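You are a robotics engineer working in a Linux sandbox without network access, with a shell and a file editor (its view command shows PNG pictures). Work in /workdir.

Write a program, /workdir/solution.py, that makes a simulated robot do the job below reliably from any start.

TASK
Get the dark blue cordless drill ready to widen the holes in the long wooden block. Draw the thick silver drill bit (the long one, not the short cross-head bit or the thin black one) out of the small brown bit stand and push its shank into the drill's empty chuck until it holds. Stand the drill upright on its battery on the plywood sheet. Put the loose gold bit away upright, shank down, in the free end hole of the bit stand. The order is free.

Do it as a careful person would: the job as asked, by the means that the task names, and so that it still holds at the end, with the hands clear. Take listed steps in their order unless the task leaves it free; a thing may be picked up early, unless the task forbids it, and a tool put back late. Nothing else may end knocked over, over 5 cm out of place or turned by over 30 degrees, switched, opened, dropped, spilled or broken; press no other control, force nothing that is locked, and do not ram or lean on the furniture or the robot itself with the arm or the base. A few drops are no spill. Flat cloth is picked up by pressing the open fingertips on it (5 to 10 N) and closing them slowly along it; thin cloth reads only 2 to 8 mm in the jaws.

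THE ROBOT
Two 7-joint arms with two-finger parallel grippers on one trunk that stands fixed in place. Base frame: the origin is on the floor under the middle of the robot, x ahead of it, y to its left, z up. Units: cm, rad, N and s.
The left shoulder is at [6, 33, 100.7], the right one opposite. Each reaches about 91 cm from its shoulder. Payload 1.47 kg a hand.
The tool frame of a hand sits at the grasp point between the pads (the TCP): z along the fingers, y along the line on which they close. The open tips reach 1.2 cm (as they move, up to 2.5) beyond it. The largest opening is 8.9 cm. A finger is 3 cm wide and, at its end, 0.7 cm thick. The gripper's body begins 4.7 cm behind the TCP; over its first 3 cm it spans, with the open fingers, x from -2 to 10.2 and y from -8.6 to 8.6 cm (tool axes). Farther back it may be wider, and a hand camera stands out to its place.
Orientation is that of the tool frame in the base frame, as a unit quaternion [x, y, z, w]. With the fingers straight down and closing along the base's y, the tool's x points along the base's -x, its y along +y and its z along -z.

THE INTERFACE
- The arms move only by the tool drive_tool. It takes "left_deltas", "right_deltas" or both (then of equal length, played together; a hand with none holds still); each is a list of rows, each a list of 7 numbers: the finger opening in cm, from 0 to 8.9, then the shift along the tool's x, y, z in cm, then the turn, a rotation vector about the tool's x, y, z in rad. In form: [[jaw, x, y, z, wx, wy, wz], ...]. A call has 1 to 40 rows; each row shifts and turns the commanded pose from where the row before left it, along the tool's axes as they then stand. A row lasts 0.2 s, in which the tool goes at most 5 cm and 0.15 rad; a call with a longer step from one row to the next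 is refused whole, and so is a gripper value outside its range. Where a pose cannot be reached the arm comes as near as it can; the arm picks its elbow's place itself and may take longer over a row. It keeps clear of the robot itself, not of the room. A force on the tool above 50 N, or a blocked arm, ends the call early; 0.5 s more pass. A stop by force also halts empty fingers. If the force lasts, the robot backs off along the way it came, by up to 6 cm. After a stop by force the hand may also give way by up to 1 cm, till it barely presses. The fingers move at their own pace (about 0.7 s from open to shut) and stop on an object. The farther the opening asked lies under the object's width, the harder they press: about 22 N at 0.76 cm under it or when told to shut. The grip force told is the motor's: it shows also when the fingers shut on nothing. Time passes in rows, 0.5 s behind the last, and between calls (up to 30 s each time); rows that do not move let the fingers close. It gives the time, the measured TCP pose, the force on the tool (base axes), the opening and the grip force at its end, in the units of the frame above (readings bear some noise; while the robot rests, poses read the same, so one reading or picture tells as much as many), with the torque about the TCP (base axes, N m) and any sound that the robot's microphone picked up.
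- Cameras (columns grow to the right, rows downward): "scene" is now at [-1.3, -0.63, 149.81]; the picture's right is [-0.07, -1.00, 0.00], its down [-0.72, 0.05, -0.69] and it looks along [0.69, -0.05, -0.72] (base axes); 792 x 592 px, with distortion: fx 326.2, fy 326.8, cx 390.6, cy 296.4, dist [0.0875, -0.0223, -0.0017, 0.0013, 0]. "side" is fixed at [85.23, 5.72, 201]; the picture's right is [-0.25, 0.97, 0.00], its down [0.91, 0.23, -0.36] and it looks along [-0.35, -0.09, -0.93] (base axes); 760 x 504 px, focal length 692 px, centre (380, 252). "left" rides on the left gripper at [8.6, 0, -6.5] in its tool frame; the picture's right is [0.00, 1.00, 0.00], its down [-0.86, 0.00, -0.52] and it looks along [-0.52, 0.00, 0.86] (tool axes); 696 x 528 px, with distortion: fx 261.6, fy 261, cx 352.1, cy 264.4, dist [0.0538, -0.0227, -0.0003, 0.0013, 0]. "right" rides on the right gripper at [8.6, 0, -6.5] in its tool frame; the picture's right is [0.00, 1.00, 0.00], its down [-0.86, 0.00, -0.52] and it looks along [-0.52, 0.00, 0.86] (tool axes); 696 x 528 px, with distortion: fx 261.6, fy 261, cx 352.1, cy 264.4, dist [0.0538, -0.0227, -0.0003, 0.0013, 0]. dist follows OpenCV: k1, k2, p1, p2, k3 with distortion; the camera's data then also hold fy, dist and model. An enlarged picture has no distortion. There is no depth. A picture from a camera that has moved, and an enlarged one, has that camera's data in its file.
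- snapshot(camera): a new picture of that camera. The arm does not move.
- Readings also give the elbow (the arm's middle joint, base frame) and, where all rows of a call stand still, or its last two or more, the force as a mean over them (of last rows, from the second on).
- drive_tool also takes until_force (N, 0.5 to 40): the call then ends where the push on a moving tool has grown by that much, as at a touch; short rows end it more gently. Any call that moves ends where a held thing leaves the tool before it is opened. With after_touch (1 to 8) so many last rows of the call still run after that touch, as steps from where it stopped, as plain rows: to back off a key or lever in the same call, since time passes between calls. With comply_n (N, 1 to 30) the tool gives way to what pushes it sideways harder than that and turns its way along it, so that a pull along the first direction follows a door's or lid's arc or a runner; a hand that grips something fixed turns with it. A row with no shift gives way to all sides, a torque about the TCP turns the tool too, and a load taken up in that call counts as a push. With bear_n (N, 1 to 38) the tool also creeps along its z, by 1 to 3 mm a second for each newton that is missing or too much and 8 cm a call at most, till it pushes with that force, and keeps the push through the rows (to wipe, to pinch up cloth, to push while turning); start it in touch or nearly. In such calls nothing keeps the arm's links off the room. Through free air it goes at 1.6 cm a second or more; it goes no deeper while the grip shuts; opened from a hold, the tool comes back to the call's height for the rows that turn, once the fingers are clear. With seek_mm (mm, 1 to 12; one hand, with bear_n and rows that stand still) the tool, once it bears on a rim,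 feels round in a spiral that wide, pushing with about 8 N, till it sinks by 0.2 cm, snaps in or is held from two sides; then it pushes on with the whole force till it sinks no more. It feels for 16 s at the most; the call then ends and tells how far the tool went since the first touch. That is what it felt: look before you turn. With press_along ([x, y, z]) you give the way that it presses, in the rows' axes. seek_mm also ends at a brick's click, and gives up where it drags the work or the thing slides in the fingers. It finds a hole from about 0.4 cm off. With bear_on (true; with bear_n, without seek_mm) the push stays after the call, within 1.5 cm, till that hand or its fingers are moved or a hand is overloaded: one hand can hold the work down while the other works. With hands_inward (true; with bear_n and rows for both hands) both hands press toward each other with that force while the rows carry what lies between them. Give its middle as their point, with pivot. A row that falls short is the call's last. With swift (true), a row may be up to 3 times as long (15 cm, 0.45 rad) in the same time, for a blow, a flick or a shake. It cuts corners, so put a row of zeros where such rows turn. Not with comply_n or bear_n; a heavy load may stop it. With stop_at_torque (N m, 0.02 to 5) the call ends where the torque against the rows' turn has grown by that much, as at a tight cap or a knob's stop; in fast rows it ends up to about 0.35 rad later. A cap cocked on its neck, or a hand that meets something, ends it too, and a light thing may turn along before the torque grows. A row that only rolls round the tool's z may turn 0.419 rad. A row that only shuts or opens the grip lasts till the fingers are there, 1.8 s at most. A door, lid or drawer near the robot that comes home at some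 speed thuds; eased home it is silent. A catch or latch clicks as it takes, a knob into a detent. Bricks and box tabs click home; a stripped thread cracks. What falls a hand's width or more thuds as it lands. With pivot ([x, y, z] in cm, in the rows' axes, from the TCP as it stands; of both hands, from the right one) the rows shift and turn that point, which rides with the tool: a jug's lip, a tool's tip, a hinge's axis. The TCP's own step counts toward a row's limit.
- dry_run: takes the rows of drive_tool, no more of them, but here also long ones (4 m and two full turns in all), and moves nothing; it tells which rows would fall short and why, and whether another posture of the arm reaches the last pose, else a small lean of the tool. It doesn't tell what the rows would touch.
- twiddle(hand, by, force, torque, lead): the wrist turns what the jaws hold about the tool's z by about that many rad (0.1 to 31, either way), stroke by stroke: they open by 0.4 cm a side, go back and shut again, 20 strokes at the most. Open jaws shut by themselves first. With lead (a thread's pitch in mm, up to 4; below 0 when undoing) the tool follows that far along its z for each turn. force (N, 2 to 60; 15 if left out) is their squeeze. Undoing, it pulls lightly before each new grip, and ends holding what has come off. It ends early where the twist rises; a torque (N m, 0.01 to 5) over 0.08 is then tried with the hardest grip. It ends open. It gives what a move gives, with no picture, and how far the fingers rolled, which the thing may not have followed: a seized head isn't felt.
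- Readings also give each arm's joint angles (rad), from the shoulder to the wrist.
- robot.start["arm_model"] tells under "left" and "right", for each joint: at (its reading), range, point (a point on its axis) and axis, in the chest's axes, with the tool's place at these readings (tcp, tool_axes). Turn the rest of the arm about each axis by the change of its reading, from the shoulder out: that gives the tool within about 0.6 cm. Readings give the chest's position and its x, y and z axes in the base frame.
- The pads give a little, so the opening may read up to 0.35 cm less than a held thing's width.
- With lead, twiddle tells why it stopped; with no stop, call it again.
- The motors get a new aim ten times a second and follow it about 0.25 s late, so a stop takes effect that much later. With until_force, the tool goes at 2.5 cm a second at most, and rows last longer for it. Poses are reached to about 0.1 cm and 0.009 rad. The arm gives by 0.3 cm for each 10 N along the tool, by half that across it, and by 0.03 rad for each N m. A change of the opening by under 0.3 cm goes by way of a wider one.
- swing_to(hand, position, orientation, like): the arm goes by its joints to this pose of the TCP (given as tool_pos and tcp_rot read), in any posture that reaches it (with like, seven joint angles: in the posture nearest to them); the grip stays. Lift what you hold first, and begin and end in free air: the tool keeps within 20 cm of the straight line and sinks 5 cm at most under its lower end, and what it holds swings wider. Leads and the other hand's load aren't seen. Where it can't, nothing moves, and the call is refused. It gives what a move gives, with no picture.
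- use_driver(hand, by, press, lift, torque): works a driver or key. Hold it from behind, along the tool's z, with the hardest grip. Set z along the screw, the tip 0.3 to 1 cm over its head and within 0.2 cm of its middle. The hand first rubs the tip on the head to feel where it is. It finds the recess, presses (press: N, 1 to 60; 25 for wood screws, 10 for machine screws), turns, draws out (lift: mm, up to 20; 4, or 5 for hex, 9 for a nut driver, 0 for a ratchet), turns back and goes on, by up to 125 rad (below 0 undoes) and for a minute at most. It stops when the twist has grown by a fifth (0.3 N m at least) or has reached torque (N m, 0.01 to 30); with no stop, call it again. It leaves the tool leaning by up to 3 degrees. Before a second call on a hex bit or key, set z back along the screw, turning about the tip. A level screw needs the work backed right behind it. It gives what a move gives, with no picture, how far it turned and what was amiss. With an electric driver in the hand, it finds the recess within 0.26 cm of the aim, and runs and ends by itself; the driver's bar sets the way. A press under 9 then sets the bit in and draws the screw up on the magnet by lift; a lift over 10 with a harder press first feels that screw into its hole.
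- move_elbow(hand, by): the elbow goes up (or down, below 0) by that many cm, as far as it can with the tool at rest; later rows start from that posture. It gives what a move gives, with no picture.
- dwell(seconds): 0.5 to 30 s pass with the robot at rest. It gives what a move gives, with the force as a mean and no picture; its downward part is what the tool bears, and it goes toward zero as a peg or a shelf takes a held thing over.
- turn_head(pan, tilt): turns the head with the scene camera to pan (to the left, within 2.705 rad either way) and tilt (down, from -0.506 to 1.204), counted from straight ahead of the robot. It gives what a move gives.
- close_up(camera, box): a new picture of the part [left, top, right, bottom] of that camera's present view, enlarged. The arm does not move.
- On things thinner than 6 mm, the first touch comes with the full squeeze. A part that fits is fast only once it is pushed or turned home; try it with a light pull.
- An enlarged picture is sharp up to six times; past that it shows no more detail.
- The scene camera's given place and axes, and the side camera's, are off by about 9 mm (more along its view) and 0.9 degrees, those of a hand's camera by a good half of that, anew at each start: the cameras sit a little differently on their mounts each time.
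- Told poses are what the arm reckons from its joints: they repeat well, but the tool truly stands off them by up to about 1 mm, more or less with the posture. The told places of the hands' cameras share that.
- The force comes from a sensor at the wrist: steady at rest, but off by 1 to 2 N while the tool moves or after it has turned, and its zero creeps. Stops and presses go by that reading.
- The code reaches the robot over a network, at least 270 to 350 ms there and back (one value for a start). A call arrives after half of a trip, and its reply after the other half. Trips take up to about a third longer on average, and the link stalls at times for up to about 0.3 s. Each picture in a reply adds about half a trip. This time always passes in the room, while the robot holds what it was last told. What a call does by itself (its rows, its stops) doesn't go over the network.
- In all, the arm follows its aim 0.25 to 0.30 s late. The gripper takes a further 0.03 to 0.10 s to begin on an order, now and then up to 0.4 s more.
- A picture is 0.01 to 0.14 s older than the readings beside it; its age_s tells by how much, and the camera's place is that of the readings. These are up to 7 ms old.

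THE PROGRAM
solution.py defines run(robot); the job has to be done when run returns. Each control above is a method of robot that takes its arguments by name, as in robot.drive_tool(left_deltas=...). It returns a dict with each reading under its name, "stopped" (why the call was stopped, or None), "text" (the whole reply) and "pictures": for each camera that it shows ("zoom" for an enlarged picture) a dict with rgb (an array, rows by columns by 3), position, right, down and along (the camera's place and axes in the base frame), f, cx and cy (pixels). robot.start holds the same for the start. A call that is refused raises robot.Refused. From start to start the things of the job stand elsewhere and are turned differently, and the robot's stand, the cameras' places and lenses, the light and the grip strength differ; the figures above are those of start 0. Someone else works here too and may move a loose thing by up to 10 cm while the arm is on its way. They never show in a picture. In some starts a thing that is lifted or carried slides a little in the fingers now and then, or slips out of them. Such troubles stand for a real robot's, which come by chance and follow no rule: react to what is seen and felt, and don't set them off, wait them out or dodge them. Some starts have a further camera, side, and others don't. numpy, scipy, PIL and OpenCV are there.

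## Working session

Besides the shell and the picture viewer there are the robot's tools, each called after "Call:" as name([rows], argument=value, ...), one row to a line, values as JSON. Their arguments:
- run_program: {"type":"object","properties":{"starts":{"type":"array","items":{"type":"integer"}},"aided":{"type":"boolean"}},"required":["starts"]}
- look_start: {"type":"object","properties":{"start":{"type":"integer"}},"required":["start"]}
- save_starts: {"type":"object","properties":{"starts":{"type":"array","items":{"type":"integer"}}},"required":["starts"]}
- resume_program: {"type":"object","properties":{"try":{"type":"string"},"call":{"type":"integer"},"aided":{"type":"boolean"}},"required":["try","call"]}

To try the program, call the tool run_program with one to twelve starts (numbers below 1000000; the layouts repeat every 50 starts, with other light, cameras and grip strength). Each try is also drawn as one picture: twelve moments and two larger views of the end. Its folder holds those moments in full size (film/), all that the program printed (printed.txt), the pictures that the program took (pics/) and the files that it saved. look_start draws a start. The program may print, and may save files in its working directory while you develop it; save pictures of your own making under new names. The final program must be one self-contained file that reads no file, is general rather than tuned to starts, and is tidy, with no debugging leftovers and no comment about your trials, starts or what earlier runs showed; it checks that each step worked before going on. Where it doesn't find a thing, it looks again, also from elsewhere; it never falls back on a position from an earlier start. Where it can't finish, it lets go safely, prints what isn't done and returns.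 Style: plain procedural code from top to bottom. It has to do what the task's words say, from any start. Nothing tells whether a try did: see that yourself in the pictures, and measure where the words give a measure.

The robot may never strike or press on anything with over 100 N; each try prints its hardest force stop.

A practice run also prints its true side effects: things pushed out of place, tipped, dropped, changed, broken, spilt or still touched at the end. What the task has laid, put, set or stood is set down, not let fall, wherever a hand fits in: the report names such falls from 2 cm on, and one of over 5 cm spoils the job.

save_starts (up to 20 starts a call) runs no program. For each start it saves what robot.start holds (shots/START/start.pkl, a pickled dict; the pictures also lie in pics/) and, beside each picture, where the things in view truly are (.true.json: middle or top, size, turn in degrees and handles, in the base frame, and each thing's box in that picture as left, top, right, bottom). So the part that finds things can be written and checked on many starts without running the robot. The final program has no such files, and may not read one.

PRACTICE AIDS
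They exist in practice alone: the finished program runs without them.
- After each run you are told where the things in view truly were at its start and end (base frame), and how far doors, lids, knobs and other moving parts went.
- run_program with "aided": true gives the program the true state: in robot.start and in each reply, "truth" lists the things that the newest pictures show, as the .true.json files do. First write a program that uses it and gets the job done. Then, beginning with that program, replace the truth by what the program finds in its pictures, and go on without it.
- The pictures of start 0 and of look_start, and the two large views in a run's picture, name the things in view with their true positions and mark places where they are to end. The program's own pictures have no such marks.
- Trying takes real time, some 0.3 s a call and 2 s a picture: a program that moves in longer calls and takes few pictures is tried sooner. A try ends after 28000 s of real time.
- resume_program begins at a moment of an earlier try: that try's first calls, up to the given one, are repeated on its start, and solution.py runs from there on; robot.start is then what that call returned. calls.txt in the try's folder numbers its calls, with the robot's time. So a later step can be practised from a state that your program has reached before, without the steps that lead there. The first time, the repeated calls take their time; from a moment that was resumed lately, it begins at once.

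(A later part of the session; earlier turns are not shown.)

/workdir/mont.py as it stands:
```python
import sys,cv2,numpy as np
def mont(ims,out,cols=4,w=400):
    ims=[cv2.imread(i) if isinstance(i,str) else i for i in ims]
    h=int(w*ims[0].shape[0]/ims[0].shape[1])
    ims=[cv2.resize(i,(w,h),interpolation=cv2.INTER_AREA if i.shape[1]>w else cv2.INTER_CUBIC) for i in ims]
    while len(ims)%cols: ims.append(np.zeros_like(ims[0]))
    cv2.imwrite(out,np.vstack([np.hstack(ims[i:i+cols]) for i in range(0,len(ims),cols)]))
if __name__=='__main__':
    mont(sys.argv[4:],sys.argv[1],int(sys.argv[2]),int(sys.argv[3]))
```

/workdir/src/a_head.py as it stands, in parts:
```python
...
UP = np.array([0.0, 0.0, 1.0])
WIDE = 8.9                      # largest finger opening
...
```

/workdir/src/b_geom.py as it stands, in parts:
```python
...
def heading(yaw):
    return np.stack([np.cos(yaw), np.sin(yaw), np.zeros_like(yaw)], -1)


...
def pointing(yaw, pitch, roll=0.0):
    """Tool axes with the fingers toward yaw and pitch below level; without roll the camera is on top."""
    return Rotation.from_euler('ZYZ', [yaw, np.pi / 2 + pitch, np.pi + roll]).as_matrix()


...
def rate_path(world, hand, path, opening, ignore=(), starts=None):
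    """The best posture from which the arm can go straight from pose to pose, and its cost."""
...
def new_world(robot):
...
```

View /workdir/start0/pics/000_scene.png

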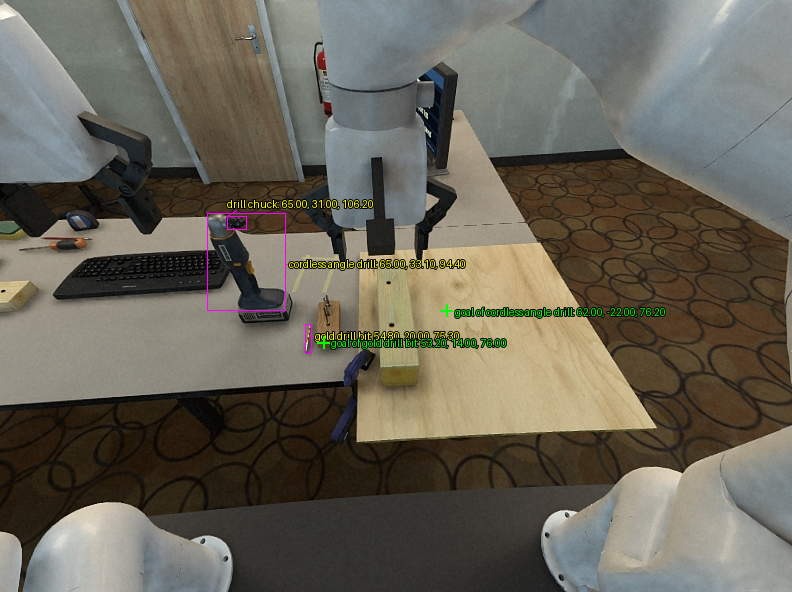

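View /workdir/start0/pics/000_left.png

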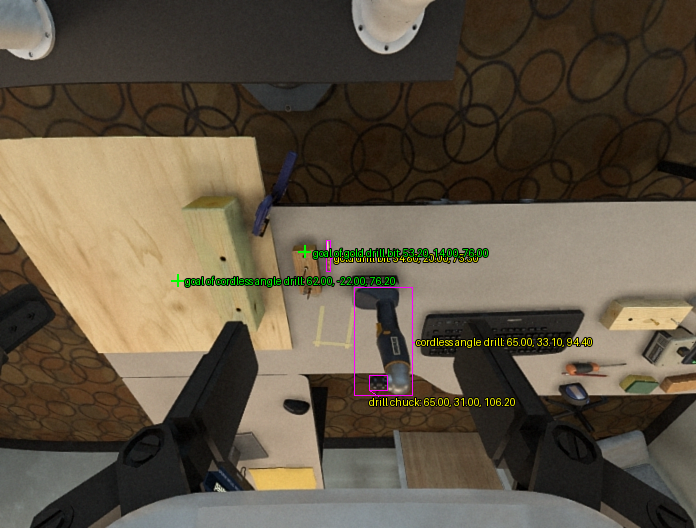

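View /workdir/start0/pics/000_side.png

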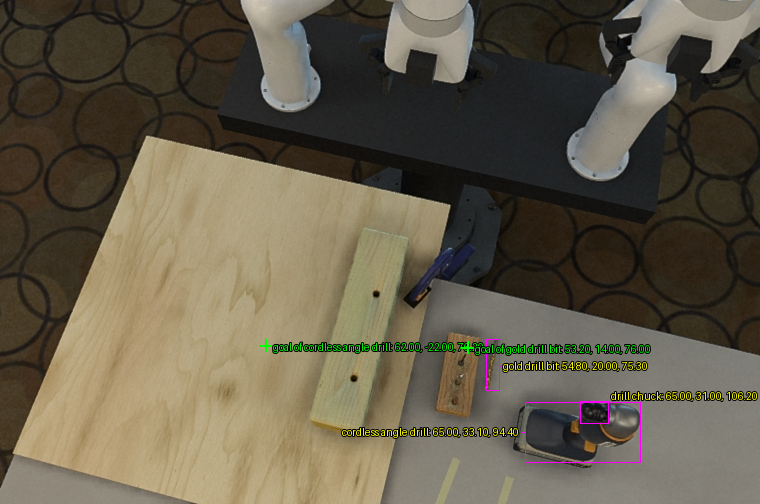

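```bash
cd /workdir; cat base.py | head -40; cat tab.py; python3 tab.py
```

```text
import numpy as np, cv2, pickle, time
from scipy.spatial.transform import Rotation as Rot

def unit(v):
    v=np.asarray(v,float); return v/np.linalg.norm(v)
def frame(az,pitch,roll=0.0):
    """fingers toward azimuth az (deg), pitch deg below level, camera on top for roll 0"""
    a,p=np.radians([az,pitch])
    z=np.array([np.cos(a)*np.cos(p),np.sin(a)*np.cos(p),-np.sin(p)])
    x=np.array([np.cos(a)*np.sin(p),np.sin(a)*np.sin(p),np.cos(p)])
    return np.column_stack([x,np.cross(z,x),z])@Rot.from_rotvec([0,0,np.radians(roll)]).as_matrix()
def fk(m,q,chest=np.array([0,0,100.7])):
    R=np.eye(3); t=np.zeros(3); P=[];A=[]
    for i in range(7):
        a=unit(m['axis'][i]); p=np.array(m['point'][i])
        P.append(R@p+t+chest);A.append(R@a)
        r=cv2.Rodrigues(a*(q[i]-m['at'][i]))[0]
        t=t+R@(p-r@p); R=R@r
    return R@np.array(m['tcp'])+t+chest,R@np.array(m['tool_axes']).T,np.array(P),np.array(A)
def ik(m,p,R,q0,n=80):
    q=np.array(q0,float); lo,hi=np.array(m['range']).T
    for i in range(n):
        pp,RR,P,A=fk(m,q)
        e=np.r_[(p-pp)/30,cv2.Rodrigues(R@RR.T)[0].ravel()]
        if np.linalg.norm(e)<1e-4: break
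        J=np.vstack([np.cross(A,pp-P).T/30,A.T])
        dq=J.T@np.linalg.solve(J@J.T+0.003*np.eye(6),e)
        dq*=min(1,0.3/np.abs(dq).max())
        q=np.clip(q+dq,lo+0.03,hi-0.03)
    return q,np.linalg.norm(e)
S={}
def init(robot):
    S['r']=robot; S['last']=robot.start; S['jaw']={h:8.9 if robot.start[h+'_finger_force']<3 else 0 for h in('left','right')}; S['n']=0
    S['model']=robot.start.get('arm_model')
def pose(h):
    l=S['last']; return np.array(l[h+'_tool_pos']),Rot.from_quat(l[h+'_tcp_rot']).as_matrix()
def rows_to(p0,R0,p1,R1,jaw,step=4.0,turn=0.13):
    w=Rot.from_matrix(R0.T@R1).as_rotvec()
    n=int(max(1,np.ceil(np.linalg.norm(p1-p0)/step),np.ceil(np.linalg.norm(w)/turn)))
    out=[];R=R0
import json,glob,pickle
for s in range(40):
    th={}
    for f in glob.glob(f'shots/{s}/pics/*.true.json'):
        for t in json.load(open(f))['things']: th[t['name']]=t
    d=pickle.load(open(f'shots/{s}/start.pkl','rb'))
    o=f'{s:2d} '
    for n in ['cordless angle drill','plywood sheet','gold drill bit','first bit stand hole']:
        t=th.pop(n,None)
        if t: o+=f"{n[:5]} {t.get('centre',t.get('top'))} {t['yaw']:.0f} {t.get('tilt','')} | "
    t=th.pop('drill chuck',None)
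    print(o,t and t['axis'],list(th), list(d['pictures']))
for s in range(40):
    d=pickle.load(open(f'shots/{s}/start.pkl','rb'))
    print(s,d['left_tool_pos'],d['right_tool_pos'],d['chest position'],d['head pan, tilt'],d['pictures']['scene']['position'],[(p['f'],p['rgb'].shape[:2]) for p in d['pictures'].values()])
 0 cordl [65.0, 33.1, 94.4] -90 0 | plywo [62.0, -22.0, 76.2] 90  | gold  [54.8, 20.0, 75.3] 90 90 | first [53.2, 14.0, 76.0] -177  |  [0.0, -1.0, 0.0] [] ['scene', 'right', 'left', 'side']
 1 cordl [70.0, 28.1, 94.4] -90 0 | plywo [67.0, -27.0, 76.2] 90  | gold  [59.8, 15.0, 75.3] 90 90 | first [47.2, 21.7, 76.0] -159  |  [0.0, -1.0, 0.0] [] ['scene', 'right', 'left', 'side']
 2 cordl [65.0, 28.1, 94.4] -90 0 | plywo [62.0, -27.0, 76.2] 90  | gold  [54.7, 15.0, 75.3] 90 90 | first [52.9, 21.8, 76.0] -7  |  [0.0, -1.0, 0.0] [] ['scene', 'right', 'left', 'side']
 3 cordl [65.0, 23.1, 94.4] -90 0 | plywo [62.0, -32.0, 76.2] 90  | gold  [54.8, 10.0, 75.3] 90 90 | first [54.2, 21.9, 76.0] 19  |  [0.0, -1.0, 0.0] ['drill direction switch', 'drill trigger', 'thick silver drill bit'] ['scene', 'right', 'left', 'side']
 4 cordl [70.0, 28.1, 94.4] -90 0 | plywo [67.0, -27.0, 76.2] 90  | gold  [59.8, 15.0, 75.3] 90 90 | first [73.1, 7.8, 76.0] 11  |  [0.0, -1.0, 0.0] [] ['scene', 'right', 'left', 'side']
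 5 cordl [60.0, 28.1, 94.4] -90 0 | plywo [57.0, -27.0, 76.2] 90  | gold  [49.8, 15.0, 75.3] 90 90 | first [59.9, 15.2, 76.0] 108  |  [0.0, -1.0, 0.0] ['drill direction switch', 'drill trigger'] ['scene', 'right', 'left', 'side']
 6 cordl [70.0, 28.1, 94.4] -90 0 | plywo [67.0, -27.0, 76.2] 90  | gold  [59.7, 15.0, 75.3] 90 90 | first [60.1, 28.1, 76.0] 18  |  [0.0, -1.0, 0.0] [] ['scene', 'right', 'left', 'side']
 7 cordl [65.0, 33.1, 94.4] -90 0 | plywo [62.0, -22.0, 76.2] 90  | gold  [54.8, 20.0, 75.3] 90 90 | first [51.2, 28.6, 76.0] -23  |  [0.0, -1.0, 0.0] ['thick silver drill bit', 'cross-head driver bit'] ['scene', 'right', 'left', 'side']
 8 cordl [65.0, 23.1, 94.4] -90 0 | plywo [62.0, -32.0, 76.2] 90  | gold  [54.8, 10.0, 75.3] 90 90 | first [46.7, 24.5, 76.0] 106  |  [0.0, -1.0, 0.0] ['bar clamp', 'wooden block', 'drill direction switch'] ['scene', 'right', 'left', 'side']
 9 cordl [65.0, 28.1, 94.4] -90 0 | plywo [62.0, -27.0, 76.2] 90  | gold  [54.8, 15.0, 75.3] 90 90 | first [54.1, 6.8, 76.0] -169  |  [0.0, -1.0, 0.0] [] ['scene', 'right', 'left', 'side']
10 cordl [70.0, 28.1, 94.4] -90 0 | plywo [67.0, -27.0, 76.2] 90  | gold  [59.7, 15.0, 75.3] 90 90 | first [68.8, 8.2, 76.0] 5  |  [0.0, -1.0, 0.0] [] ['scene', 'right', 'left', 'side']
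11 cordl [65.0, 28.1, 94.4] -90 0 | plywo [62.0, -27.0, 76.2] 90  | gold  [54.8, 15.0, 75.3] 90 90 | first [46.3, 27.3, 76.0] -160  |  [0.0, -1.0, 0.0] ['drill direction switch', 'bar clamp', 'drill trigger'] ['scene', 'right', 'left', 'side']
12 cordl [70.0, 28.1, 94.4] -90 0 | plywo [67.0, -27.0, 76.2] 90  | gold  [59.7, 15.0, 75.3] 90 90 | first [68.1, 7.5, 76.0] 5  |  [0.0, -1.0, 0.0] [] ['scene', 'right', 'left', 'side']
13 cordl [65.0, 28.1, 94.4] -90 0 | plywo [62.0, -27.0, 76.2] 90  | gold  [54.8, 15.0, 75.3] 90 90 | first [44.0, 30.1, 76.0] 118  |  [0.0, -1.0, 0.0] ['bar clamp', 'wooden block'] ['scene', 'right', 'left', 'side']
14 cordl [65.0, 28.1, 94.4] -90 0 | plywo [62.0, -27.0, 76.2] 90  | gold  [54.8, 15.0, 75.3] 90 90 | first [70.0, 8.9, 76.0] 6  |  [0.0, -1.0, 0.0] [] ['scene', 'right', 'left', 'side']
15 cordl [70.0, 28.1, 94.4] -90 0 | plywo [67.0, -27.0, 76.2] 90  | gold  [59.7, 15.0, 75.3] 90 90 | first [61.4, 9.8, 76.0] 158  |  [0.0, -1.0, 0.0] [] ['scene', 'right', 'left', 'side']
16 cordl [65.0, 33.1, 94.4] -90 0 | plywo [62.0, -22.0, 76.2] 90  | gold  [54.8, 20.0, 75.3] 90 90 | first [56.3, 11.6, 76.0] -179  |  [0.0, -1.0, 0.0] ['wooden block', 'bar clamp'] ['scene', 'right', 'left', 'side']
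17 cordl [70.0, 33.1, 94.4] -90 0 | plywo [67.0, -22.0, 76.2] 90  | gold  [59.7, 20.0, 75.3] 90 90 | first [59.5, 36.3, 76.0] 44  |  [0.0, -1.0, 0.0] [] ['scene', 'right', 'left', 'side']
18 cordl [65.0, 23.1, 94.4] -90 0 | plywo [62.0, -32.0, 76.2] 90  | gold  [54.7, 10.0, 75.3] 90 90 | first [56.1, 17.3, 76.0] -91  |  [0.0, -1.0, 0.0] ['drill direction switch', 'bar clamp', 'drill trigger'] ['scene', 'right', 'left', 'side']
19 cordl [65.0, 28.1, 94.4] -90 0 | plywo [62.0, -27.0, 76.2] 90  | gold  [54.8, 15.0, 75.3] 90 90 | first [57.8, 22.5, 76.0] 9  |  [0.0, -1.0, 0.0] ['drill direction switch', 'drill trigger'] ['scene', 'right', 'left', 'side']
20 cordl [65.0, 33.1, 94.4] -90 0 | plywo [62.0, -22.0, 76.2] 90  | gold  [54.8, 20.0, 75.3] 90 90 | first [67.1, 11.5, 76.0] -17  |  [0.0, -1.0, 0.0] ['wooden block', 'bar clamp', 'drill direction switch'] ['scene', 'right', 'left', 'side']
21 cordl [65.0, 28.1, 94.4] -90 0 | plywo [62.0, -27.0, 76.2] 90  | gold  [54.7, 15.0, 75.3] 90 90 | first [84.7, 26.0, 76.0] -14  |  [0.0, -1.0, 0.0] ['wooden block', 'bar clamp', 'drill direction switch'] ['scene', 'right', 'left', 'side']
22 cordl [70.0, 28.1, 94.4] -90 0 | plywo [67.0, -27.0, 76.2] 90  | gold  [59.8, 15.0, 75.3] 90 90 | first [71.9, 6.4, 76.0] -17  |  [0.0, -1.0, 0.0] [] ['scene', 'right', 'left', 'side']
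23 cordl [60.0, 23.1, 94.4] -90 0 | plywo [57.0, -32.0, 76.2] 90  | gold  [49.7, 10.0, 75.3] 90 90 | first [51.6, 16.3, 76.0] -15  |  [0.0, -1.0, 0.0] [] ['scene', 'right', 'left', 'side']
24 cordl [60.0, 33.1, 94.4] -90 0 | plywo [57.0, -22.0, 76.2] 90  | gold  [49.8, 20.0, 75.3] 90 90 | first [48.9, 14.8, 76.0] 166  |  [0.0, -1.0, 0.0] ['wooden block'] ['scene', 'right', 'left', 'side']
25 cordl [65.0, 33.1, 94.4] -90 0 | plywo [62.0, -22.0, 76.2] 90  | gold  [54.7, 20.0, 75.3] 90 90 | first [59.2, 11.6, 76.0] -166  |  [0.0, -1.0, 0.0] ['wooden block', 'bar clamp', 'drill direction switch'] ['scene', 'right', 'left', 'side']
26 cordl [65.0, 23.1, 94.4] -90 0 | plywo [62.0, -32.0, 76.2] 90  | gold  [54.7, 10.0, 75.3] 90 90 | first [68.7, 2.5, 76.0] 11  |  [0.0, -1.0, 0.0] ['drill direction switch'] ['scene', 'right', 'left', 'side']
27 cordl [65.0, 28.1, 94.4] -90 0 | plywo [62.0, -27.0, 76.2] 90  | gold  [54.8, 15.0, 75.3] 90 90 | first [55.5, 10.3, 76.0] -179  |  [0.0, -1.0, 0.0] [] ['scene', 'right', 'left', 'side']
28 cordl [70.0, 23.1, 94.4] -90 0 | plywo [67.0, -32.0, 76.2] 90  | gold  [59.8, 10.0, 75.3] 90 90 | first [59.5, 26.4, 76.0] 102  |  [0.0, -1.0, 0.0] ['bar clamp'] ['scene', 'right', 'left', 'side']
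29 cordl [65.0, 23.1, 94.4] -90 0 | plywo [62.0, -32.0, 76.2] 90  | gold  [54.8, 10.0, 75.3] 90 90 | first [50.1, 14.7, 76.0] -99  |  [0.0, -1.0, 0.0] ['bar clamp', 'wooden block', 'drill direction switch'] ['scene', 'right', 'left', 'side']
30 cordl [60.0, 23.1, 94.4] -90 0 | plywo [57.0, -32.0, 76.2] 90  | gold  [49.7, 10.0, 75.3] 90 90 | first [48.3, 26.7, 76.0] 104  |  [0.0, -1.0, 0.0] ['wooden block', 'bar clamp', 'drill direction switch', 'drill trigger'] ['scene', 'right', 'left', 'side']
31 cordl [65.0, 23.1, 94.4] -90 0 | plywo [62.0, -32.0, 76.2] 90  | gold  [54.8, 10.0, 75.3] 90 90 | first [67.9, 4.4, 76.0] 8  |  [0.0, -1.0, 0.0] [] ['scene', 'right', 'left', 'side']
32 cordl [60.0, 23.1, 94.4] -90 0 | plywo [57.0, -32.0, 76.2] 90  | gold  [49.7, 10.0, 75.3] 90 90 | first [49.8, 23.1, 76.0] 52  |  [0.0, -1.0, 0.0] ['drill direction switch', 'drill trigger'] ['scene', 'right', 'left', 'side']
33 cordl [60.0, 28.1, 94.4] -90 0 | plywo [57.0, -27.0, 76.2] 90  | gold  [49.7, 15.0, 75.3] 90 90 | first [62.8, 7.8, 76.0] -90  |  [0.0, -1.0, 0.0] ['wooden block', 'bar clamp', 'drill direction switch'] ['scene', 'right', 'left', 'side']
34 cordl [70.0, 23.1, 94.4] -90 0 | plywo [67.0, -32.0, 76.2] 90  | gold  [59.7, 10.0, 75.3] 90 90 | first [70.2, 2.0, 76.0] -86  |  [0.0, -1.0, 0.0] [] ['scene', 'right', 'left', 'side']
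35 cordl [65.0, 28.1, 94.4] -90 0 | plywo [62.0, -27.0, 76.2] 90  | gold  [54.8, 15.0, 75.3] 90 90 | first [54.7, 28.6, 76.0] 33  |  [0.0, -1.0, 0.0] ['bar clamp', 'wooden block'] ['scene', 'right', 'left', 'side']
36 cordl [70.0, 23.1, 94.4] -90 0 | plywo [67.0, -32.0, 76.2] 90  | gold  [59.7, 10.0, 75.3] 90 90 | first [46.8, 19.2, 76.0] -161  |  [0.0, -1.0, 0.0] ['bar clamp', 'wooden block'] ['scene', 'right', 'left', 'side']
37 cordl [65.0, 28.1, 94.4] -90 0 | plywo [62.0, -27.0, 76.2] 90  | gold  [54.8, 15.0, 75.3] 90 90 | first [52.5, 7.9, 76.0] 177  |  [0.0, -1.0, 0.0] [] ['scene', 'right', 'left', 'side']
38 cordl [60.0, 23.1, 94.4] -90 0 | plywo [57.0, -32.0, 76.2] 90  | gold  [49.8, 10.0, 75.3] 90 90 | first [48.7, 4.1, 76.0] 175  |  [0.0, -1.0, 0.0] ['wooden block', 'bar clamp'] ['scene', 'right', 'left', 'side']
39 cordl [65.0, 23.1, 94.4] -90 0 | plywo [62.0, -32.0, 76.2] 90  | gold  [54.8, 10.0, 75.3] 90 90 | first [64.0, 2.8, 76.0] -3  |  [0.0, -1.0, 0.0] [] ['scene', 'right', 'left', 'side']
0 [28.85, 26.47, 130.48] [32.02, -1.12, 123.21] [-0.02, 0.01, 100.71] [-0.07, 0.806] [ -1.3   -0.63 149.81] [(326.2, (592, 792)), (261.6, (528, 696)), (261.6, (528, 696)), (692.4, (504, 760))]
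1 [30.38, 24.69, 126.85] [38.14, -8.73, 122.7] [-0.0, 0.0, 100.7] [-0.07, 0.766] [ -1.09  -0.63 150.17] [(358.3, (592, 792)), (261.6, (528, 696)), (261.6, (528, 696)), (390.6, (504, 760))]
2 [29.37, 25.96, 127.32] [31.89, -3.33, 121.8] [-0.0, -0.0, 100.7] [-0.047, 0.744] [ -0.96  -0.43 150.38] [(396.6, (592, 792)), (261.6, (528, 696)), (261.6, (528, 696)), (479.4, (504, 760))]
3 [32.85, 21.23, 122.75] [31.44, -6.0, 123.09] [0.02, 0.01, 100.7] [-0.209, 0.862] [ -1.8   -1.78 149.33] [(289.9, (592, 792)), (261.6, (528, 696)), (261.6, (528, 696)), (435.4, (504, 760))]
4 [23.68, 56.48, 131.17] [31.53, -5.7, 127.18] [-0.01, 0.03, 100.68] [-0.15, 0.899] [ -1.94  -1.25 149.01] [(289.4, (592, 792)), (261.6, (528, 696)), (261.6, (528, 696)), (333.4, (504, 760))]
5 [31.53, 23.24, 123.56] [31.29, -6.86, 126.93] [-0.0, 0.01, 100.7] [-0.084, 0.895] [ -1.85  -0.7  149.04] [(332.2, (592, 792)), (261.6, (528, 696)), (261.6, (528, 696)), (523.9, (504, 760))]
6 [30.98, 23.96, 121.08] [32.03, -1.77, 125.14] [0.0, -0.01, 100.69] [-0.136, 0.712] [ -0.86  -1.28 150.68] [(320.0, (592, 792)), (261.6, (528, 696)), (261.6, (528, 696)), (529.5, (504, 760))]
7 [27.01, 28.33, 120.93] [31.98, -1.66, 122.64] [-0.01, 0.0, 100.7] [-0.098, 0.833] [ -1.48  -0.85 149.57] [(337.1, (592, 792)), (261.6, (528, 696)), (261.6, (528, 696)), (522.7, (504, 760))]
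8 [33.14, 20.9, 125.6] [37.92, -9.57, 118.5] [-0.01, 0.02, 100.7] [-0.257, 0.693] [ -1.01  -2.41 150.85] [(337.4, (592, 792)), (261.6, (528, 696)), (261.6, (528, 696)), (692.4, (504, 760))]
9 [23.17, 56.85, 130.54] [31.75, -4.36, 121.96] [0.0, 0.01, 100.71] [-0.145, 0.948] [ -2.27  -1.16 148.61] [(356.3, (592, 792)), (261.6, (528, 696)), (261.6, (528, 696)), (692.4, (504, 760))]
10 [32.02, 22.61, 128.67] [38.18, -8.8, 120.92] [0.02, 0.01, 100.69] [-0.113, 0.719] [ -0.88  -1.05 150.62] [(336.1, (592, 792)), (261.6, (528, 696)), (261.6, (528, 696)), (436.9, (504, 760))]
11 [31.41, 23.36, 122.05] [31.91, -3.12, 120.74] [-0.0, 0.0, 100.69] [-0.152, 0.733] [ -1.    -1.4  150.48] [(323.0, (592, 792)), (261.6, (528, 696)), (261.6, (528, 696)), (486.4, (504, 760))]
12 [32.04, 22.5, 125.14] [31.32, -6.71, 123.06] [0.0, 0.01, 100.7] [-0.051, 0.654] [ -0.54  -0.48 151.22] [(374.1, (592, 792)), (261.6, (528, 696)), (261.6, (528, 696)), (692.4, (504, 760))]
13 [29.04, 26.19, 128.56] [39.15, -1.5, 118.5] [0.0, 0.02, 100.72] [-0.024, 0.75] [ -0.99  -0.22 150.31] [(363.2, (592, 792)), (261.6, (528, 696)), (261.6, (528, 696)), (426.2, (504, 760))]
14 [23.26, 56.81, 128.14] [31.77, -4.21, 124.21] [0.01, 0.02, 100.7] [-0.038, 0.93] [ -2.06  -0.31 148.76] [(316.0, (592, 792)), (261.6, (528, 696)), (261.6, (528, 696)), (342.7, (504, 760))]
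15 [32.69, 21.56, 121.35] [31.12, -7.84, 126.67] [0.0, 0.01, 100.7] [-0.014, 0.791] [-1.1900e+00 -1.2000e-01  1.4996e+02] [(346.9, (592, 792)), (261.6, (528, 696)), (261.6, (528, 696)), (692.4, (504, 760))]
16 [21.44, 57.92, 125.23] [38.71, -6.06, 118.49] [0.0, -0.02, 100.7] [-0.079, 0.829] [ -1.44  -0.69 149.61] [(386.7, (592, 792)), (261.6, (528, 696)), (261.6, (528, 696)), (575.7, (504, 760))]
17 [23.06, 22.21, 131.09] [32.01, -1.63, 120.8] [-0.0, -0.0, 100.71] [0.021, 0.815] [ -1.34   0.19 149.73] [(311.3, (592, 792)), (261.6, (528, 696)), (261.6, (528, 696)), (375.7, (504, 760))]
18 [32.26, 22.24, 121.67] [31.72, -4.65, 118.49] [-0.0, 0.01, 100.7] [-0.208, 0.803] [ -0.74  -1.99 149.08] [(341.1, (592, 792)), (261.6, (528, 696)), (261.6, (528, 696)), (692.4, (504, 760))]
19 [30.44, 24.64, 121.53] [31.34, -6.53, 127.25] [0.01, 0.01, 100.71] [-0.204, 0.778] [ -1.32  -1.84 150.06] [(285.6, (592, 792)), (261.6, (528, 696)), (261.6, (528, 696)), (613.0, (504, 760))]
20 [29.97, 25.18, 121.35] [39.04, -2.19, 118.51] [0.01, -0.01, 100.69] [0.068, 0.874] [ -1.71   0.58 149.23] [(284.1, (592, 792)), (261.6, (528, 696)), (261.6, (528, 696)), (440.5, (504, 760))]
21 [32.92, 21.24, 125.15] [38.58, -6.62, 118.52] [0.01, 0.0, 100.71] [-0.098, 0.848] [ -1.57  -0.84 149.44] [(350.6, (592, 792)), (261.6, (528, 696)), (261.6, (528, 696)), (556.8, (504, 760))]
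22 [33.04, 21.0, 122.54] [37.62, -10.68, 122.97] [-0.01, -0.0, 100.69] [-0.042, 0.733] [ -0.89  -0.39 150.49] [(361.8, (592, 792)), (261.6, (528, 696)), (261.6, (528, 696)), (443.1, (504, 760))]
23 [27.63, 16.22, 129.77] [31.88, -3.25, 125.99] [-0.01, -0.0, 100.7] [-0.058, 0.771] [ -1.1   -0.53 150.13] [(299.7, (592, 792)), (261.6, (528, 696)), (261.6, (528, 696)), (477.3, (504, 760))]
24 [24.48, 20.65, 131.08] [38.69, -5.9, 123.24] [0.0, -0.0, 100.7] [-0.145, 0.775] [ -1.21  -1.31 150.09] [(288.6, (592, 792)), (261.6, (528, 696)), (261.6, (528, 696)), (640.7, (504, 760))]
25 [29.61, 25.61, 121.08] [38.88, -4.34, 118.51] [0.01, 0.01, 100.7] [-0.051, 0.892] [ -1.81  -0.42 149.07] [(388.6, (592, 792)), (261.6, (528, 696)), (261.6, (528, 696)), (509.0, (504, 760))]
26 [32.9, 21.22, 124.55] [36.75, -13.64, 124.43] [0.01, -0.0, 100.68] [-0.154, 0.703] [ -0.85  -1.44 150.76] [(322.7, (592, 792)), (261.6, (528, 696)), (261.6, (528, 696)), (412.7, (504, 760))]
27 [29.04, 65.72, 122.23] [31.72, -5.05, 123.91] [-0.0, -0.01, 100.7] [-0.052, 0.927] [ -2.04  -0.43 148.79] [(320.0, (592, 792)), (261.6, (528, 696)), (261.6, (528, 696)), (578.3, (504, 760))]
28 [31.99, 22.58, 122.42] [38.73, -5.93, 120.93] [0.0, -0.01, 100.71] [-0.216, 0.658] [ -0.77  -2.08 151.19] [(370.5, (592, 792)), (261.6, (528, 696)), (261.6, (528, 696)), (396.7, (504, 760))]
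29 [32.05, 22.52, 123.65] [37.42, -11.63, 118.48] [-0.01, 0.01, 100.7] [-0.187, 0.915] [ -2.1   -1.53 148.87] [(399.8, (592, 792)), (261.6, (528, 696)), (261.6, (528, 696)), (598.9, (504, 760))]
30 [25.58, 19.31, 131.3] [38.52, -6.98, 118.5] [0.01, -0.0, 100.71] [-0.117, 0.864] [ -1.68  -1.01 149.32] [(399.7, (592, 792)), (261.6, (528, 696)), (261.6, (528, 696)), (692.4, (504, 760))]
31 [32.99, 21.17, 128.26] [31.32, -6.63, 128.25] [0.01, 0.0, 100.7] [-0.026, 0.864] [ -1.63  -0.23 149.3 ] [(283.0, (592, 792)), (261.6, (528, 696)), (261.6, (528, 696)), (687.3, (504, 760))]
32 [31.04, 23.83, 125.06] [30.86, -8.66, 127.68] [-0.0, -0.0, 100.71] [-0.166, 0.85] [ -1.66  -1.42 149.42] [(386.0, (592, 792)), (261.6, (528, 696)), (261.6, (528, 696)), (416.3, (504, 760))]
33 [26.34, 18.28, 130.19] [39.03, -3.38, 118.51] [0.01, -0.01, 100.69] [-0.098, 0.92] [ -2.02  -0.8  148.84] [(364.5, (592, 792)), (261.6, (528, 696)), (261.6, (528, 696)), (494.9, (504, 760))]
34 [26.92, 17.36, 131.12] [30.95, -8.21, 125.3] [-0.01, -0.0, 100.71] [-0.258, 0.639] [ -0.78  -2.49 151.38] [(311.3, (592, 792)), (261.6, (528, 696)), (261.6, (528, 696)), (656.5, (504, 760))]
35 [32.19, 22.31, 127.22] [39.15, -1.35, 118.48] [0.0, 0.0, 100.7] [0.01, 0.833] [-1.4400e+00  8.0000e-02  1.4957e+02] [(321.0, (592, 792)), (261.6, (528, 696)), (261.6, (528, 696)), (431.7, (504, 760))]
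36 [31.86, 22.75, 127.25] [38.92, -4.22, 118.51] [-0.0, 0.0, 100.69] [-0.068, 0.663] [ -0.59  -0.65 151.14] [(289.9, (592, 792)), (261.6, (528, 696)), (261.6, (528, 696)), (537.5, (504, 760))]
37 [23.1, 56.91, 128.68] [31.19, -7.22, 125.52] [0.0, 0.02, 100.69] [-0.192, 0.96] [ -2.4   -1.51 148.51] [(311.5, (592, 792)), (261.6, (528, 696)), (261.6, (528, 696)), (347.6, (504, 760))]
38 [29.05, 13.49, 130.55] [37.76, -10.37, 121.35] [-0.01, 0.0, 100.71] [-0.199, 0.855] [ -1.74  -1.71 149.39] [(398.4, (592, 792)), (261.6, (528, 696)), (261.6, (528, 696)), (416.8, (504, 760))]
39 [25.01, 55.4, 129.45] [38.24, -8.44, 122.37] [-0.01, 0.0, 100.7] [-0.098, 0.848] [ -1.57  -0.85 149.44] [(368.8, (592, 792)), (261.6, (528, 696)), (261.6, (528, 696)), (542.7, (504, 760))]
```

```bash
cd /workdir; ls runs/006_start0/pics runs/005_start0/pics runs/004_start0/pics | grep -v json; python3 mont.py v/a.jpg 3 600 $(ls runs/006_start0/pics/*zoom.png)
```

```text
runs/004_start0/pics:
000_left.png
000_right.png
000_scene.png
000_side.png
004_left.png
005_zoom.png
006_zoom.png
008_left.png
009_zoom.png
012_left.png
013_zoom.png
014_zoom.png
020_right.png
021_zoom.png
022_zoom.png
025_right.png
026_zoom.png
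030_right.png
031_zoom.png
035_scene.png
036_zoom.png
037_zoom.png

runs/005_start0/pics:
000_left.png
000_right.png
000_scene.png
000_side.png
005_right.png
006_zoom.png
008_right.png
009_zoom.png
012_right.png
013_zoom.png
017_right.png
018_zoom.png
019_zoom.png
024_left.png
026_left.png
040_left.png
041_scene.png

runs/006_start0/pics:
000_left.png
000_right.png
000_scene.png
000_side.png
031_left.png
032_zoom.png
041_left.png
042_zoom.png
046_left.png
047_zoom.png
048_right.png
049_zoom.png
050_scene.png
051_zoom.png
057_right.png
058_zoom.png
066_right.png
068_zoom.png
```

View /workdir/v/a.jpg

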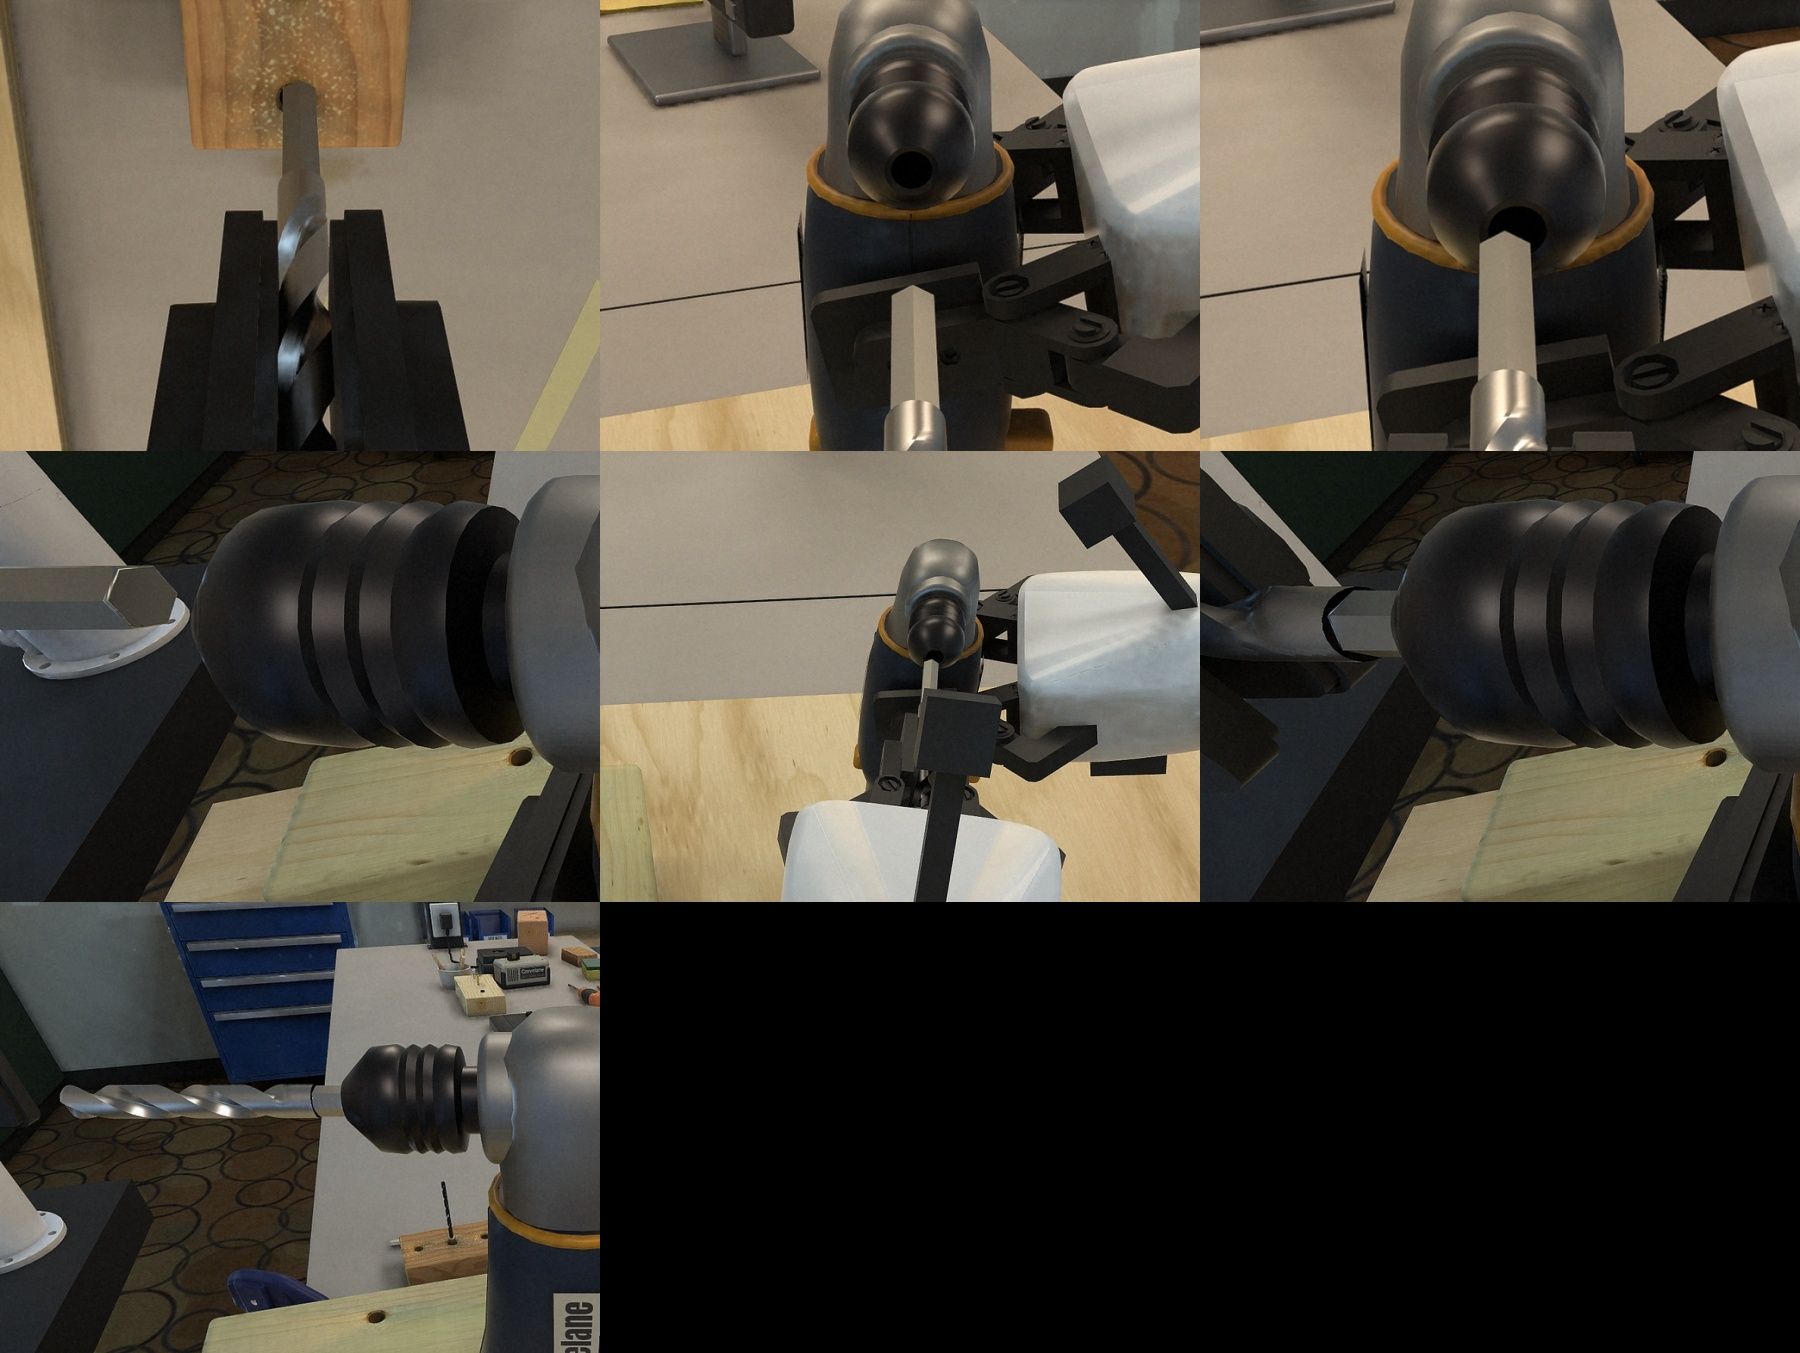

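```bash
cd /workdir; cat > off.py <<'E'
import glob,json,pickle,time,sys
for f in sorted(glob.glob('src/[a-z]_*.py')): exec(compile(open(f).read(),f,'exec'))
np.set_printoptions(precision=2,suppress=True,linewidth=190)
r_=np.radians
from mont import mont
class Fake:
    def __init__(s,n): s.start=pickle.load(open(f'shots/{n}/start.pkl','rb'))
def truth(s):
    th={}
    for f in glob.glob(f'shots/{s%50}/pics/*.true.json'):
        for t in json.load(open(f))['things']: th[t['name']]=t
    return th
E
cat > t2.py <<'E'
exec(open('off.py').read())
for s in range(40):
    w=new_world(Fake(s)); th=truth(s); o=np.array(th['cordless angle drill']['centre'])-[65,33.1,94.4]
    q=rate_path(w,'right',[(np.array([42,-50,112.]),pointing(r_(60),r_(30)))],WIDE)[0]; w['read']['right_joint angles']=q
    h=np.array(th['first bit stand hole']['top'])+2.4*UP; yaw=r_(th['first bit stand hole']['yaw']); u=heading(yaw)
    w['boxes']={'block':(np.array([55.6,-4.2,85.1])+o,np.array([18,4.5]),0.),'clamp':(np.array([42.4,5.5,83.6])+o,np.array([7,7]),0.),'drill':(np.array([57,-22,109.3])+o,np.array([12,4]),0.),
      'stand':(h-5.25*u,np.array([7,3]),yaw),'bits':(h-7*u+7.1*UP,np.array([3.9,.4]),yaw)}
    out=f'{s:2d} {h[:2]} {np.degrees(yaw):5.0f} '
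    for pit,g in((0,7.5),(4,7.5),(8,7.5),(8,5.5)):
        c=[]
        for y in range(-150,151,15):
            R=pointing(r_(y),r_(pit)); t=h+g*UP-2.15*R[:,2]
            c.append(rate_path(w,'left',[(t+9*UP,R),(t-2*UP,R)],1.6)[1])
        c=np.array(c); out+=f' | {pit},{g}: best {c.min():6.1f} at {c.argmin()*15-150:4d} n={np.sum(c<20):2d}'
    print(out)
E
time python3 t2.py
```

```text
 0 [53.2 14. ]  -177  | 0,7.5: best    1.2 at  -60 n= 6 | 4,7.5: best    1.3 at  -60 n= 6 | 8,7.5: best    1.2 at  -90 n= 7 | 8,5.5: best    1.3 at  -90 n= 6
 1 [47.2 21.7]  -159  | 0,7.5: best    1.9 at  -75 n= 9 | 4,7.5: best    2.0 at  -75 n=10 | 8,7.5: best    2.0 at  -75 n=10 | 8,5.5: best    2.0 at  -75 n= 9
 2 [52.9 21.8]    -7  | 0,7.5: best    0.7 at -120 n= 6 | 4,7.5: best    0.6 at -120 n= 6 | 8,7.5: best    0.6 at -120 n= 6 | 8,5.5: best    0.6 at -120 n= 6
 3 [54.2 21.9]    19  | 0,7.5: best    0.4 at -105 n= 8 | 4,7.5: best    0.3 at -120 n= 8 | 8,7.5: best    0.2 at -120 n= 9 | 8,5.5: best    0.3 at -120 n= 8
 4 [73.1  7.8]    11  | 0,7.5: best    1.7 at  -75 n= 4 | 4,7.5: best    1.7 at  -75 n= 4 | 8,7.5: best    1.7 at  -75 n= 4 | 8,5.5: best    1.7 at  -75 n= 4
 5 [59.9 15.2]   108  | 0,7.5: best    0.3 at -105 n= 7 | 4,7.5: best    0.3 at -105 n= 7 | 8,7.5: best    0.3 at -105 n= 8 | 8,5.5: best    0.3 at -105 n= 7
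 6 [60.1 28.1]    18  | 0,7.5: best    0.7 at  -90 n= 6 | 4,7.5: best    0.8 at  -90 n= 6 | 8,7.5: best    0.7 at -105 n= 8 | 8,5.5: best    0.8 at  -90 n= 6
 7 [51.2 28.6]   -23  | 0,7.5: best    1.0 at -105 n= 6 | 4,7.5: best    0.9 at -120 n= 6 | 8,7.5: best    0.9 at -120 n= 7 | 8,5.5: best    0.9 at -120 n= 6
 8 [46.7 24.5]   106  | 0,7.5: best    0.4 at -120 n=13 | 4,7.5: best    0.4 at -120 n=13 | 8,7.5: best    0.5 at -120 n=13 | 8,5.5: best    0.5 at -120 n=13
 9 [54.1  6.8]  -169  | 0,7.5: best    2.3 at  -90 n= 5 | 4,7.5: best    2.3 at  -90 n= 5 | 8,7.5: best    2.2 at  -90 n= 6 | 8,5.5: best    2.3 at  -90 n= 5
10 [68.8  8.2]     5  | 0,7.5: best    1.1 at  -75 n= 5 | 4,7.5: best    0.9 at  -90 n= 5 | 8,7.5: best    0.9 at  -90 n= 5 | 8,5.5: best    0.9 at  -90 n= 5
11 [46.3 27.3]  -160  | 0,7.5: best    1.8 at  -75 n=11 | 4,7.5: best    1.8 at  -75 n=11 | 8,7.5: best    1.8 at  -75 n=11 | 8,5.5: best    1.8 at  -75 n=11
12 [68.1  7.5]     5  | 0,7.5: best    1.1 at  -75 n= 5 | 4,7.5: best    0.9 at  -90 n= 5 | 8,7.5: best    1.0 at  -90 n= 5 | 8,5.5: best    0.9 at  -90 n= 5
13 [44.  30.1]   118  | 0,7.5: best    0.5 at -105 n=11 | 4,7.5: best    0.5 at -105 n=11 | 8,7.5: best    0.5 at -105 n=11 | 8,5.5: best    0.5 at -105 n=10
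14 [70.   8.9]     6  | 0,7.5: best    1.8 at  -75 n= 4 | 4,7.5: best    1.8 at  -75 n= 4 | 8,7.5: best    1.6 at  -90 n= 5 | 8,5.5: best    1.8 at  -90 n= 4
15 [61.4  9.8]   158  | 0,7.5: best    0.6 at  -75 n= 7 | 4,7.5: best    0.7 at  -60 n= 6 | 8,7.5: best    0.6 at  -60 n= 6 | 8,5.5: best    0.6 at  -60 n= 6
16 [56.3 11.6]  -179  | 0,7.5: best    1.9 at  -90 n= 5 | 4,7.5: best    1.8 at  -90 n= 5 | 8,7.5: best    1.7 at  -90 n= 6 | 8,5.5: best    1.8 at  -90 n= 5
17 [59.5 36.3]    44  | 0,7.5: best    0.3 at  -90 n= 7 | 4,7.5: best    0.3 at  -90 n= 8 | 8,7.5: best    0.3 at  -90 n= 8 | 8,5.5: best    0.3 at  -90 n= 8
18 [56.1 17.3]   -91  | 0,7.5: best    1.8 at    0 n= 3 | 4,7.5: best    2.2 at    0 n= 3 | 8,7.5: best    2.7 at   15 n= 4 | 8,5.5: best    2.4 at    0 n= 2
19 [57.8 22.5]     9  | 0,7.5: best    0.6 at -105 n= 6 | 4,7.5: best    0.6 at -105 n= 6 | 8,7.5: best    0.7 at -105 n= 6 | 8,5.5: best    0.7 at -105 n= 6
20 [67.1 11.5]   -17  | 0,7.5: best    1.6 at  -90 n= 3 | 4,7.5: best    1.7 at  -90 n= 3 | 8,7.5: best    1.6 at  -90 n= 3 | 8,5.5: best    1.6 at  -90 n= 3
21 [84.7 26. ]   -14  | 0,7.5: best    4.7 at   45 n= 1 | 4,7.5: best    4.3 at   45 n= 1 | 8,7.5: best    4.0 at   45 n= 1 | 8,5.5: best    4.7 at   45 n= 1
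22 [71.9  6.4]   -17  | 0,7.5: best    2.9 at  -75 n= 2 | 4,7.5: best    2.6 at  -90 n= 2 | 8,7.5: best    1.9 at  -90 n= 2 | 8,5.5: best    2.5 at  -90 n= 2
23 [51.6 16.3]   -15  | 0,7.5: best    0.6 at -120 n= 5 | 4,7.5: best    0.6 at -120 n= 5 | 8,7.5: best    0.7 at -120 n= 5 | 8,5.5: best    0.7 at -120 n= 5
24 [48.9 14.8]   166  | 0,7.5: best    1.1 at -105 n= 8 | 4,7.5: best    1.0 at -105 n= 8 | 8,7.5: best    1.0 at -105 n= 8 | 8,5.5: best    1.1 at -105 n= 7
25 [59.2 11.6]  -166  | 0,7.5: best    1.2 at  -60 n= 5 | 4,7.5: best    1.2 at  -60 n= 5 | 8,7.5: best    1.2 at  -60 n= 5 | 8,5.5: best    1.3 at  -60 n= 5
26 [68.7  2.5]    11  | 0,7.5: best    1.0 at  -75 n= 5 | 4,7.5: best    0.8 at  -90 n= 5 | 8,7.5: best    0.9 at  -90 n= 5 | 8,5.5: best    1.0 at  -75 n= 5
27 [55.5 10.3]  -179  | 0,7.5: best    1.4 at  -45 n= 7 | 4,7.5: best    1.4 at  -45 n= 6 | 8,7.5: best    1.8 at  -90 n= 7 | 8,5.5: best    1.5 at  -45 n= 6
28 [59.5 26.4]   102  | 0,7.5: best    0.3 at  -90 n=10 | 4,7.5: best    0.3 at  -90 n= 9 | 8,7.5: best    0.3 at -105 n=12 | 8,5.5: best    0.3 at  -90 n= 9
29 [50.1 14.7]   -99  | 0,7.5: best    2.3 at    0 n= 5 | 4,7.5: best    2.0 at    0 n= 6 | 8,7.5: best    2.1 at    0 n= 6 | 8,5.5: best    1.9 at    0 n= 4
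30 [48.3 26.7]   104  | 0,7.5: best    0.3 at -120 n=13 | 4,7.5: best    0.3 at -120 n=14 | 8,7.5: best    0.3 at -120 n=13 | 8,5.5: best    0.3 at -120 n=13
31 [67.9  4.4]     8  | 0,7.5: best    0.8 at  -90 n= 5 | 4,7.5: best    0.9 at  -90 n= 5 | 8,7.5: best    1.0 at  -75 n= 5 | 8,5.5: best    0.9 at  -90 n= 5
32 [49.8 23.1]    52  | 0,7.5: best    0.3 at -120 n=11 | 4,7.5: best    0.3 at -120 n=12 | 8,7.5: best    0.3 at -120 n=12 | 8,5.5: best    0.3 at -120 n=12
33 [62.8  7.8]   -90  | 0,7.5: best  110.9 at  -45 n= 0 | 4,7.5: best  110.3 at  -45 n= 0 | 8,7.5: best  110.0 at  -45 n= 0 | 8,5.5: best  110.3 at  -45 n= 0
34 [70.2  2. ]   -86  | 0,7.5: best  116.5 at  -45 n= 0 | 4,7.5: best  115.9 at  -45 n= 0 | 8,7.5: best  115.5 at  -45 n= 0 | 8,5.5: best  115.8 at  -45 n= 0
35 [54.7 28.6]    33  | 0,7.5: best    0.3 at -105 n= 8 | 4,7.5: best    0.3 at -105 n=10 | 8,7.5: best    0.3 at -105 n=11 | 8,5.5: best    0.3 at -105 n=11
36 [46.8 19.2]  -161  | 0,7.5: best    1.7 at   45 n=11 | 4,7.5: best    1.7 at   45 n=10 | 8,7.5: best    1.7 at   45 n=10 | 8,5.5: best    1.7 at   45 n=10
37 [52.5  7.9]   177  | 0,7.5: best    1.9 at -105 n= 7 | 4,7.5: best    1.9 at -105 n= 7 | 8,7.5: best    1.9 at  -90 n= 7 | 8,5.5: best    2.0 at -105 n= 7
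38 [48.7  4.1]   175  | 0,7.5: best    1.2 at -105 n= 7 | 4,7.5: best    1.2 at -105 n= 7 | 8,7.5: best    1.1 at -105 n= 8 | 8,5.5: best    1.2 at -105 n= 6
39 [64.   2.8]    -3  | 0,7.5: best    1.8 at  -90 n= 4 | 4,7.5: best    1.8 at  -90 n= 4 | 8,7.5: best    1.6 at -105 n= 4 | 8,5.5: best    1.8 at  -90 n= 4
real	1m14.223s
user	1m8.306s
sys	0m5.886s
```

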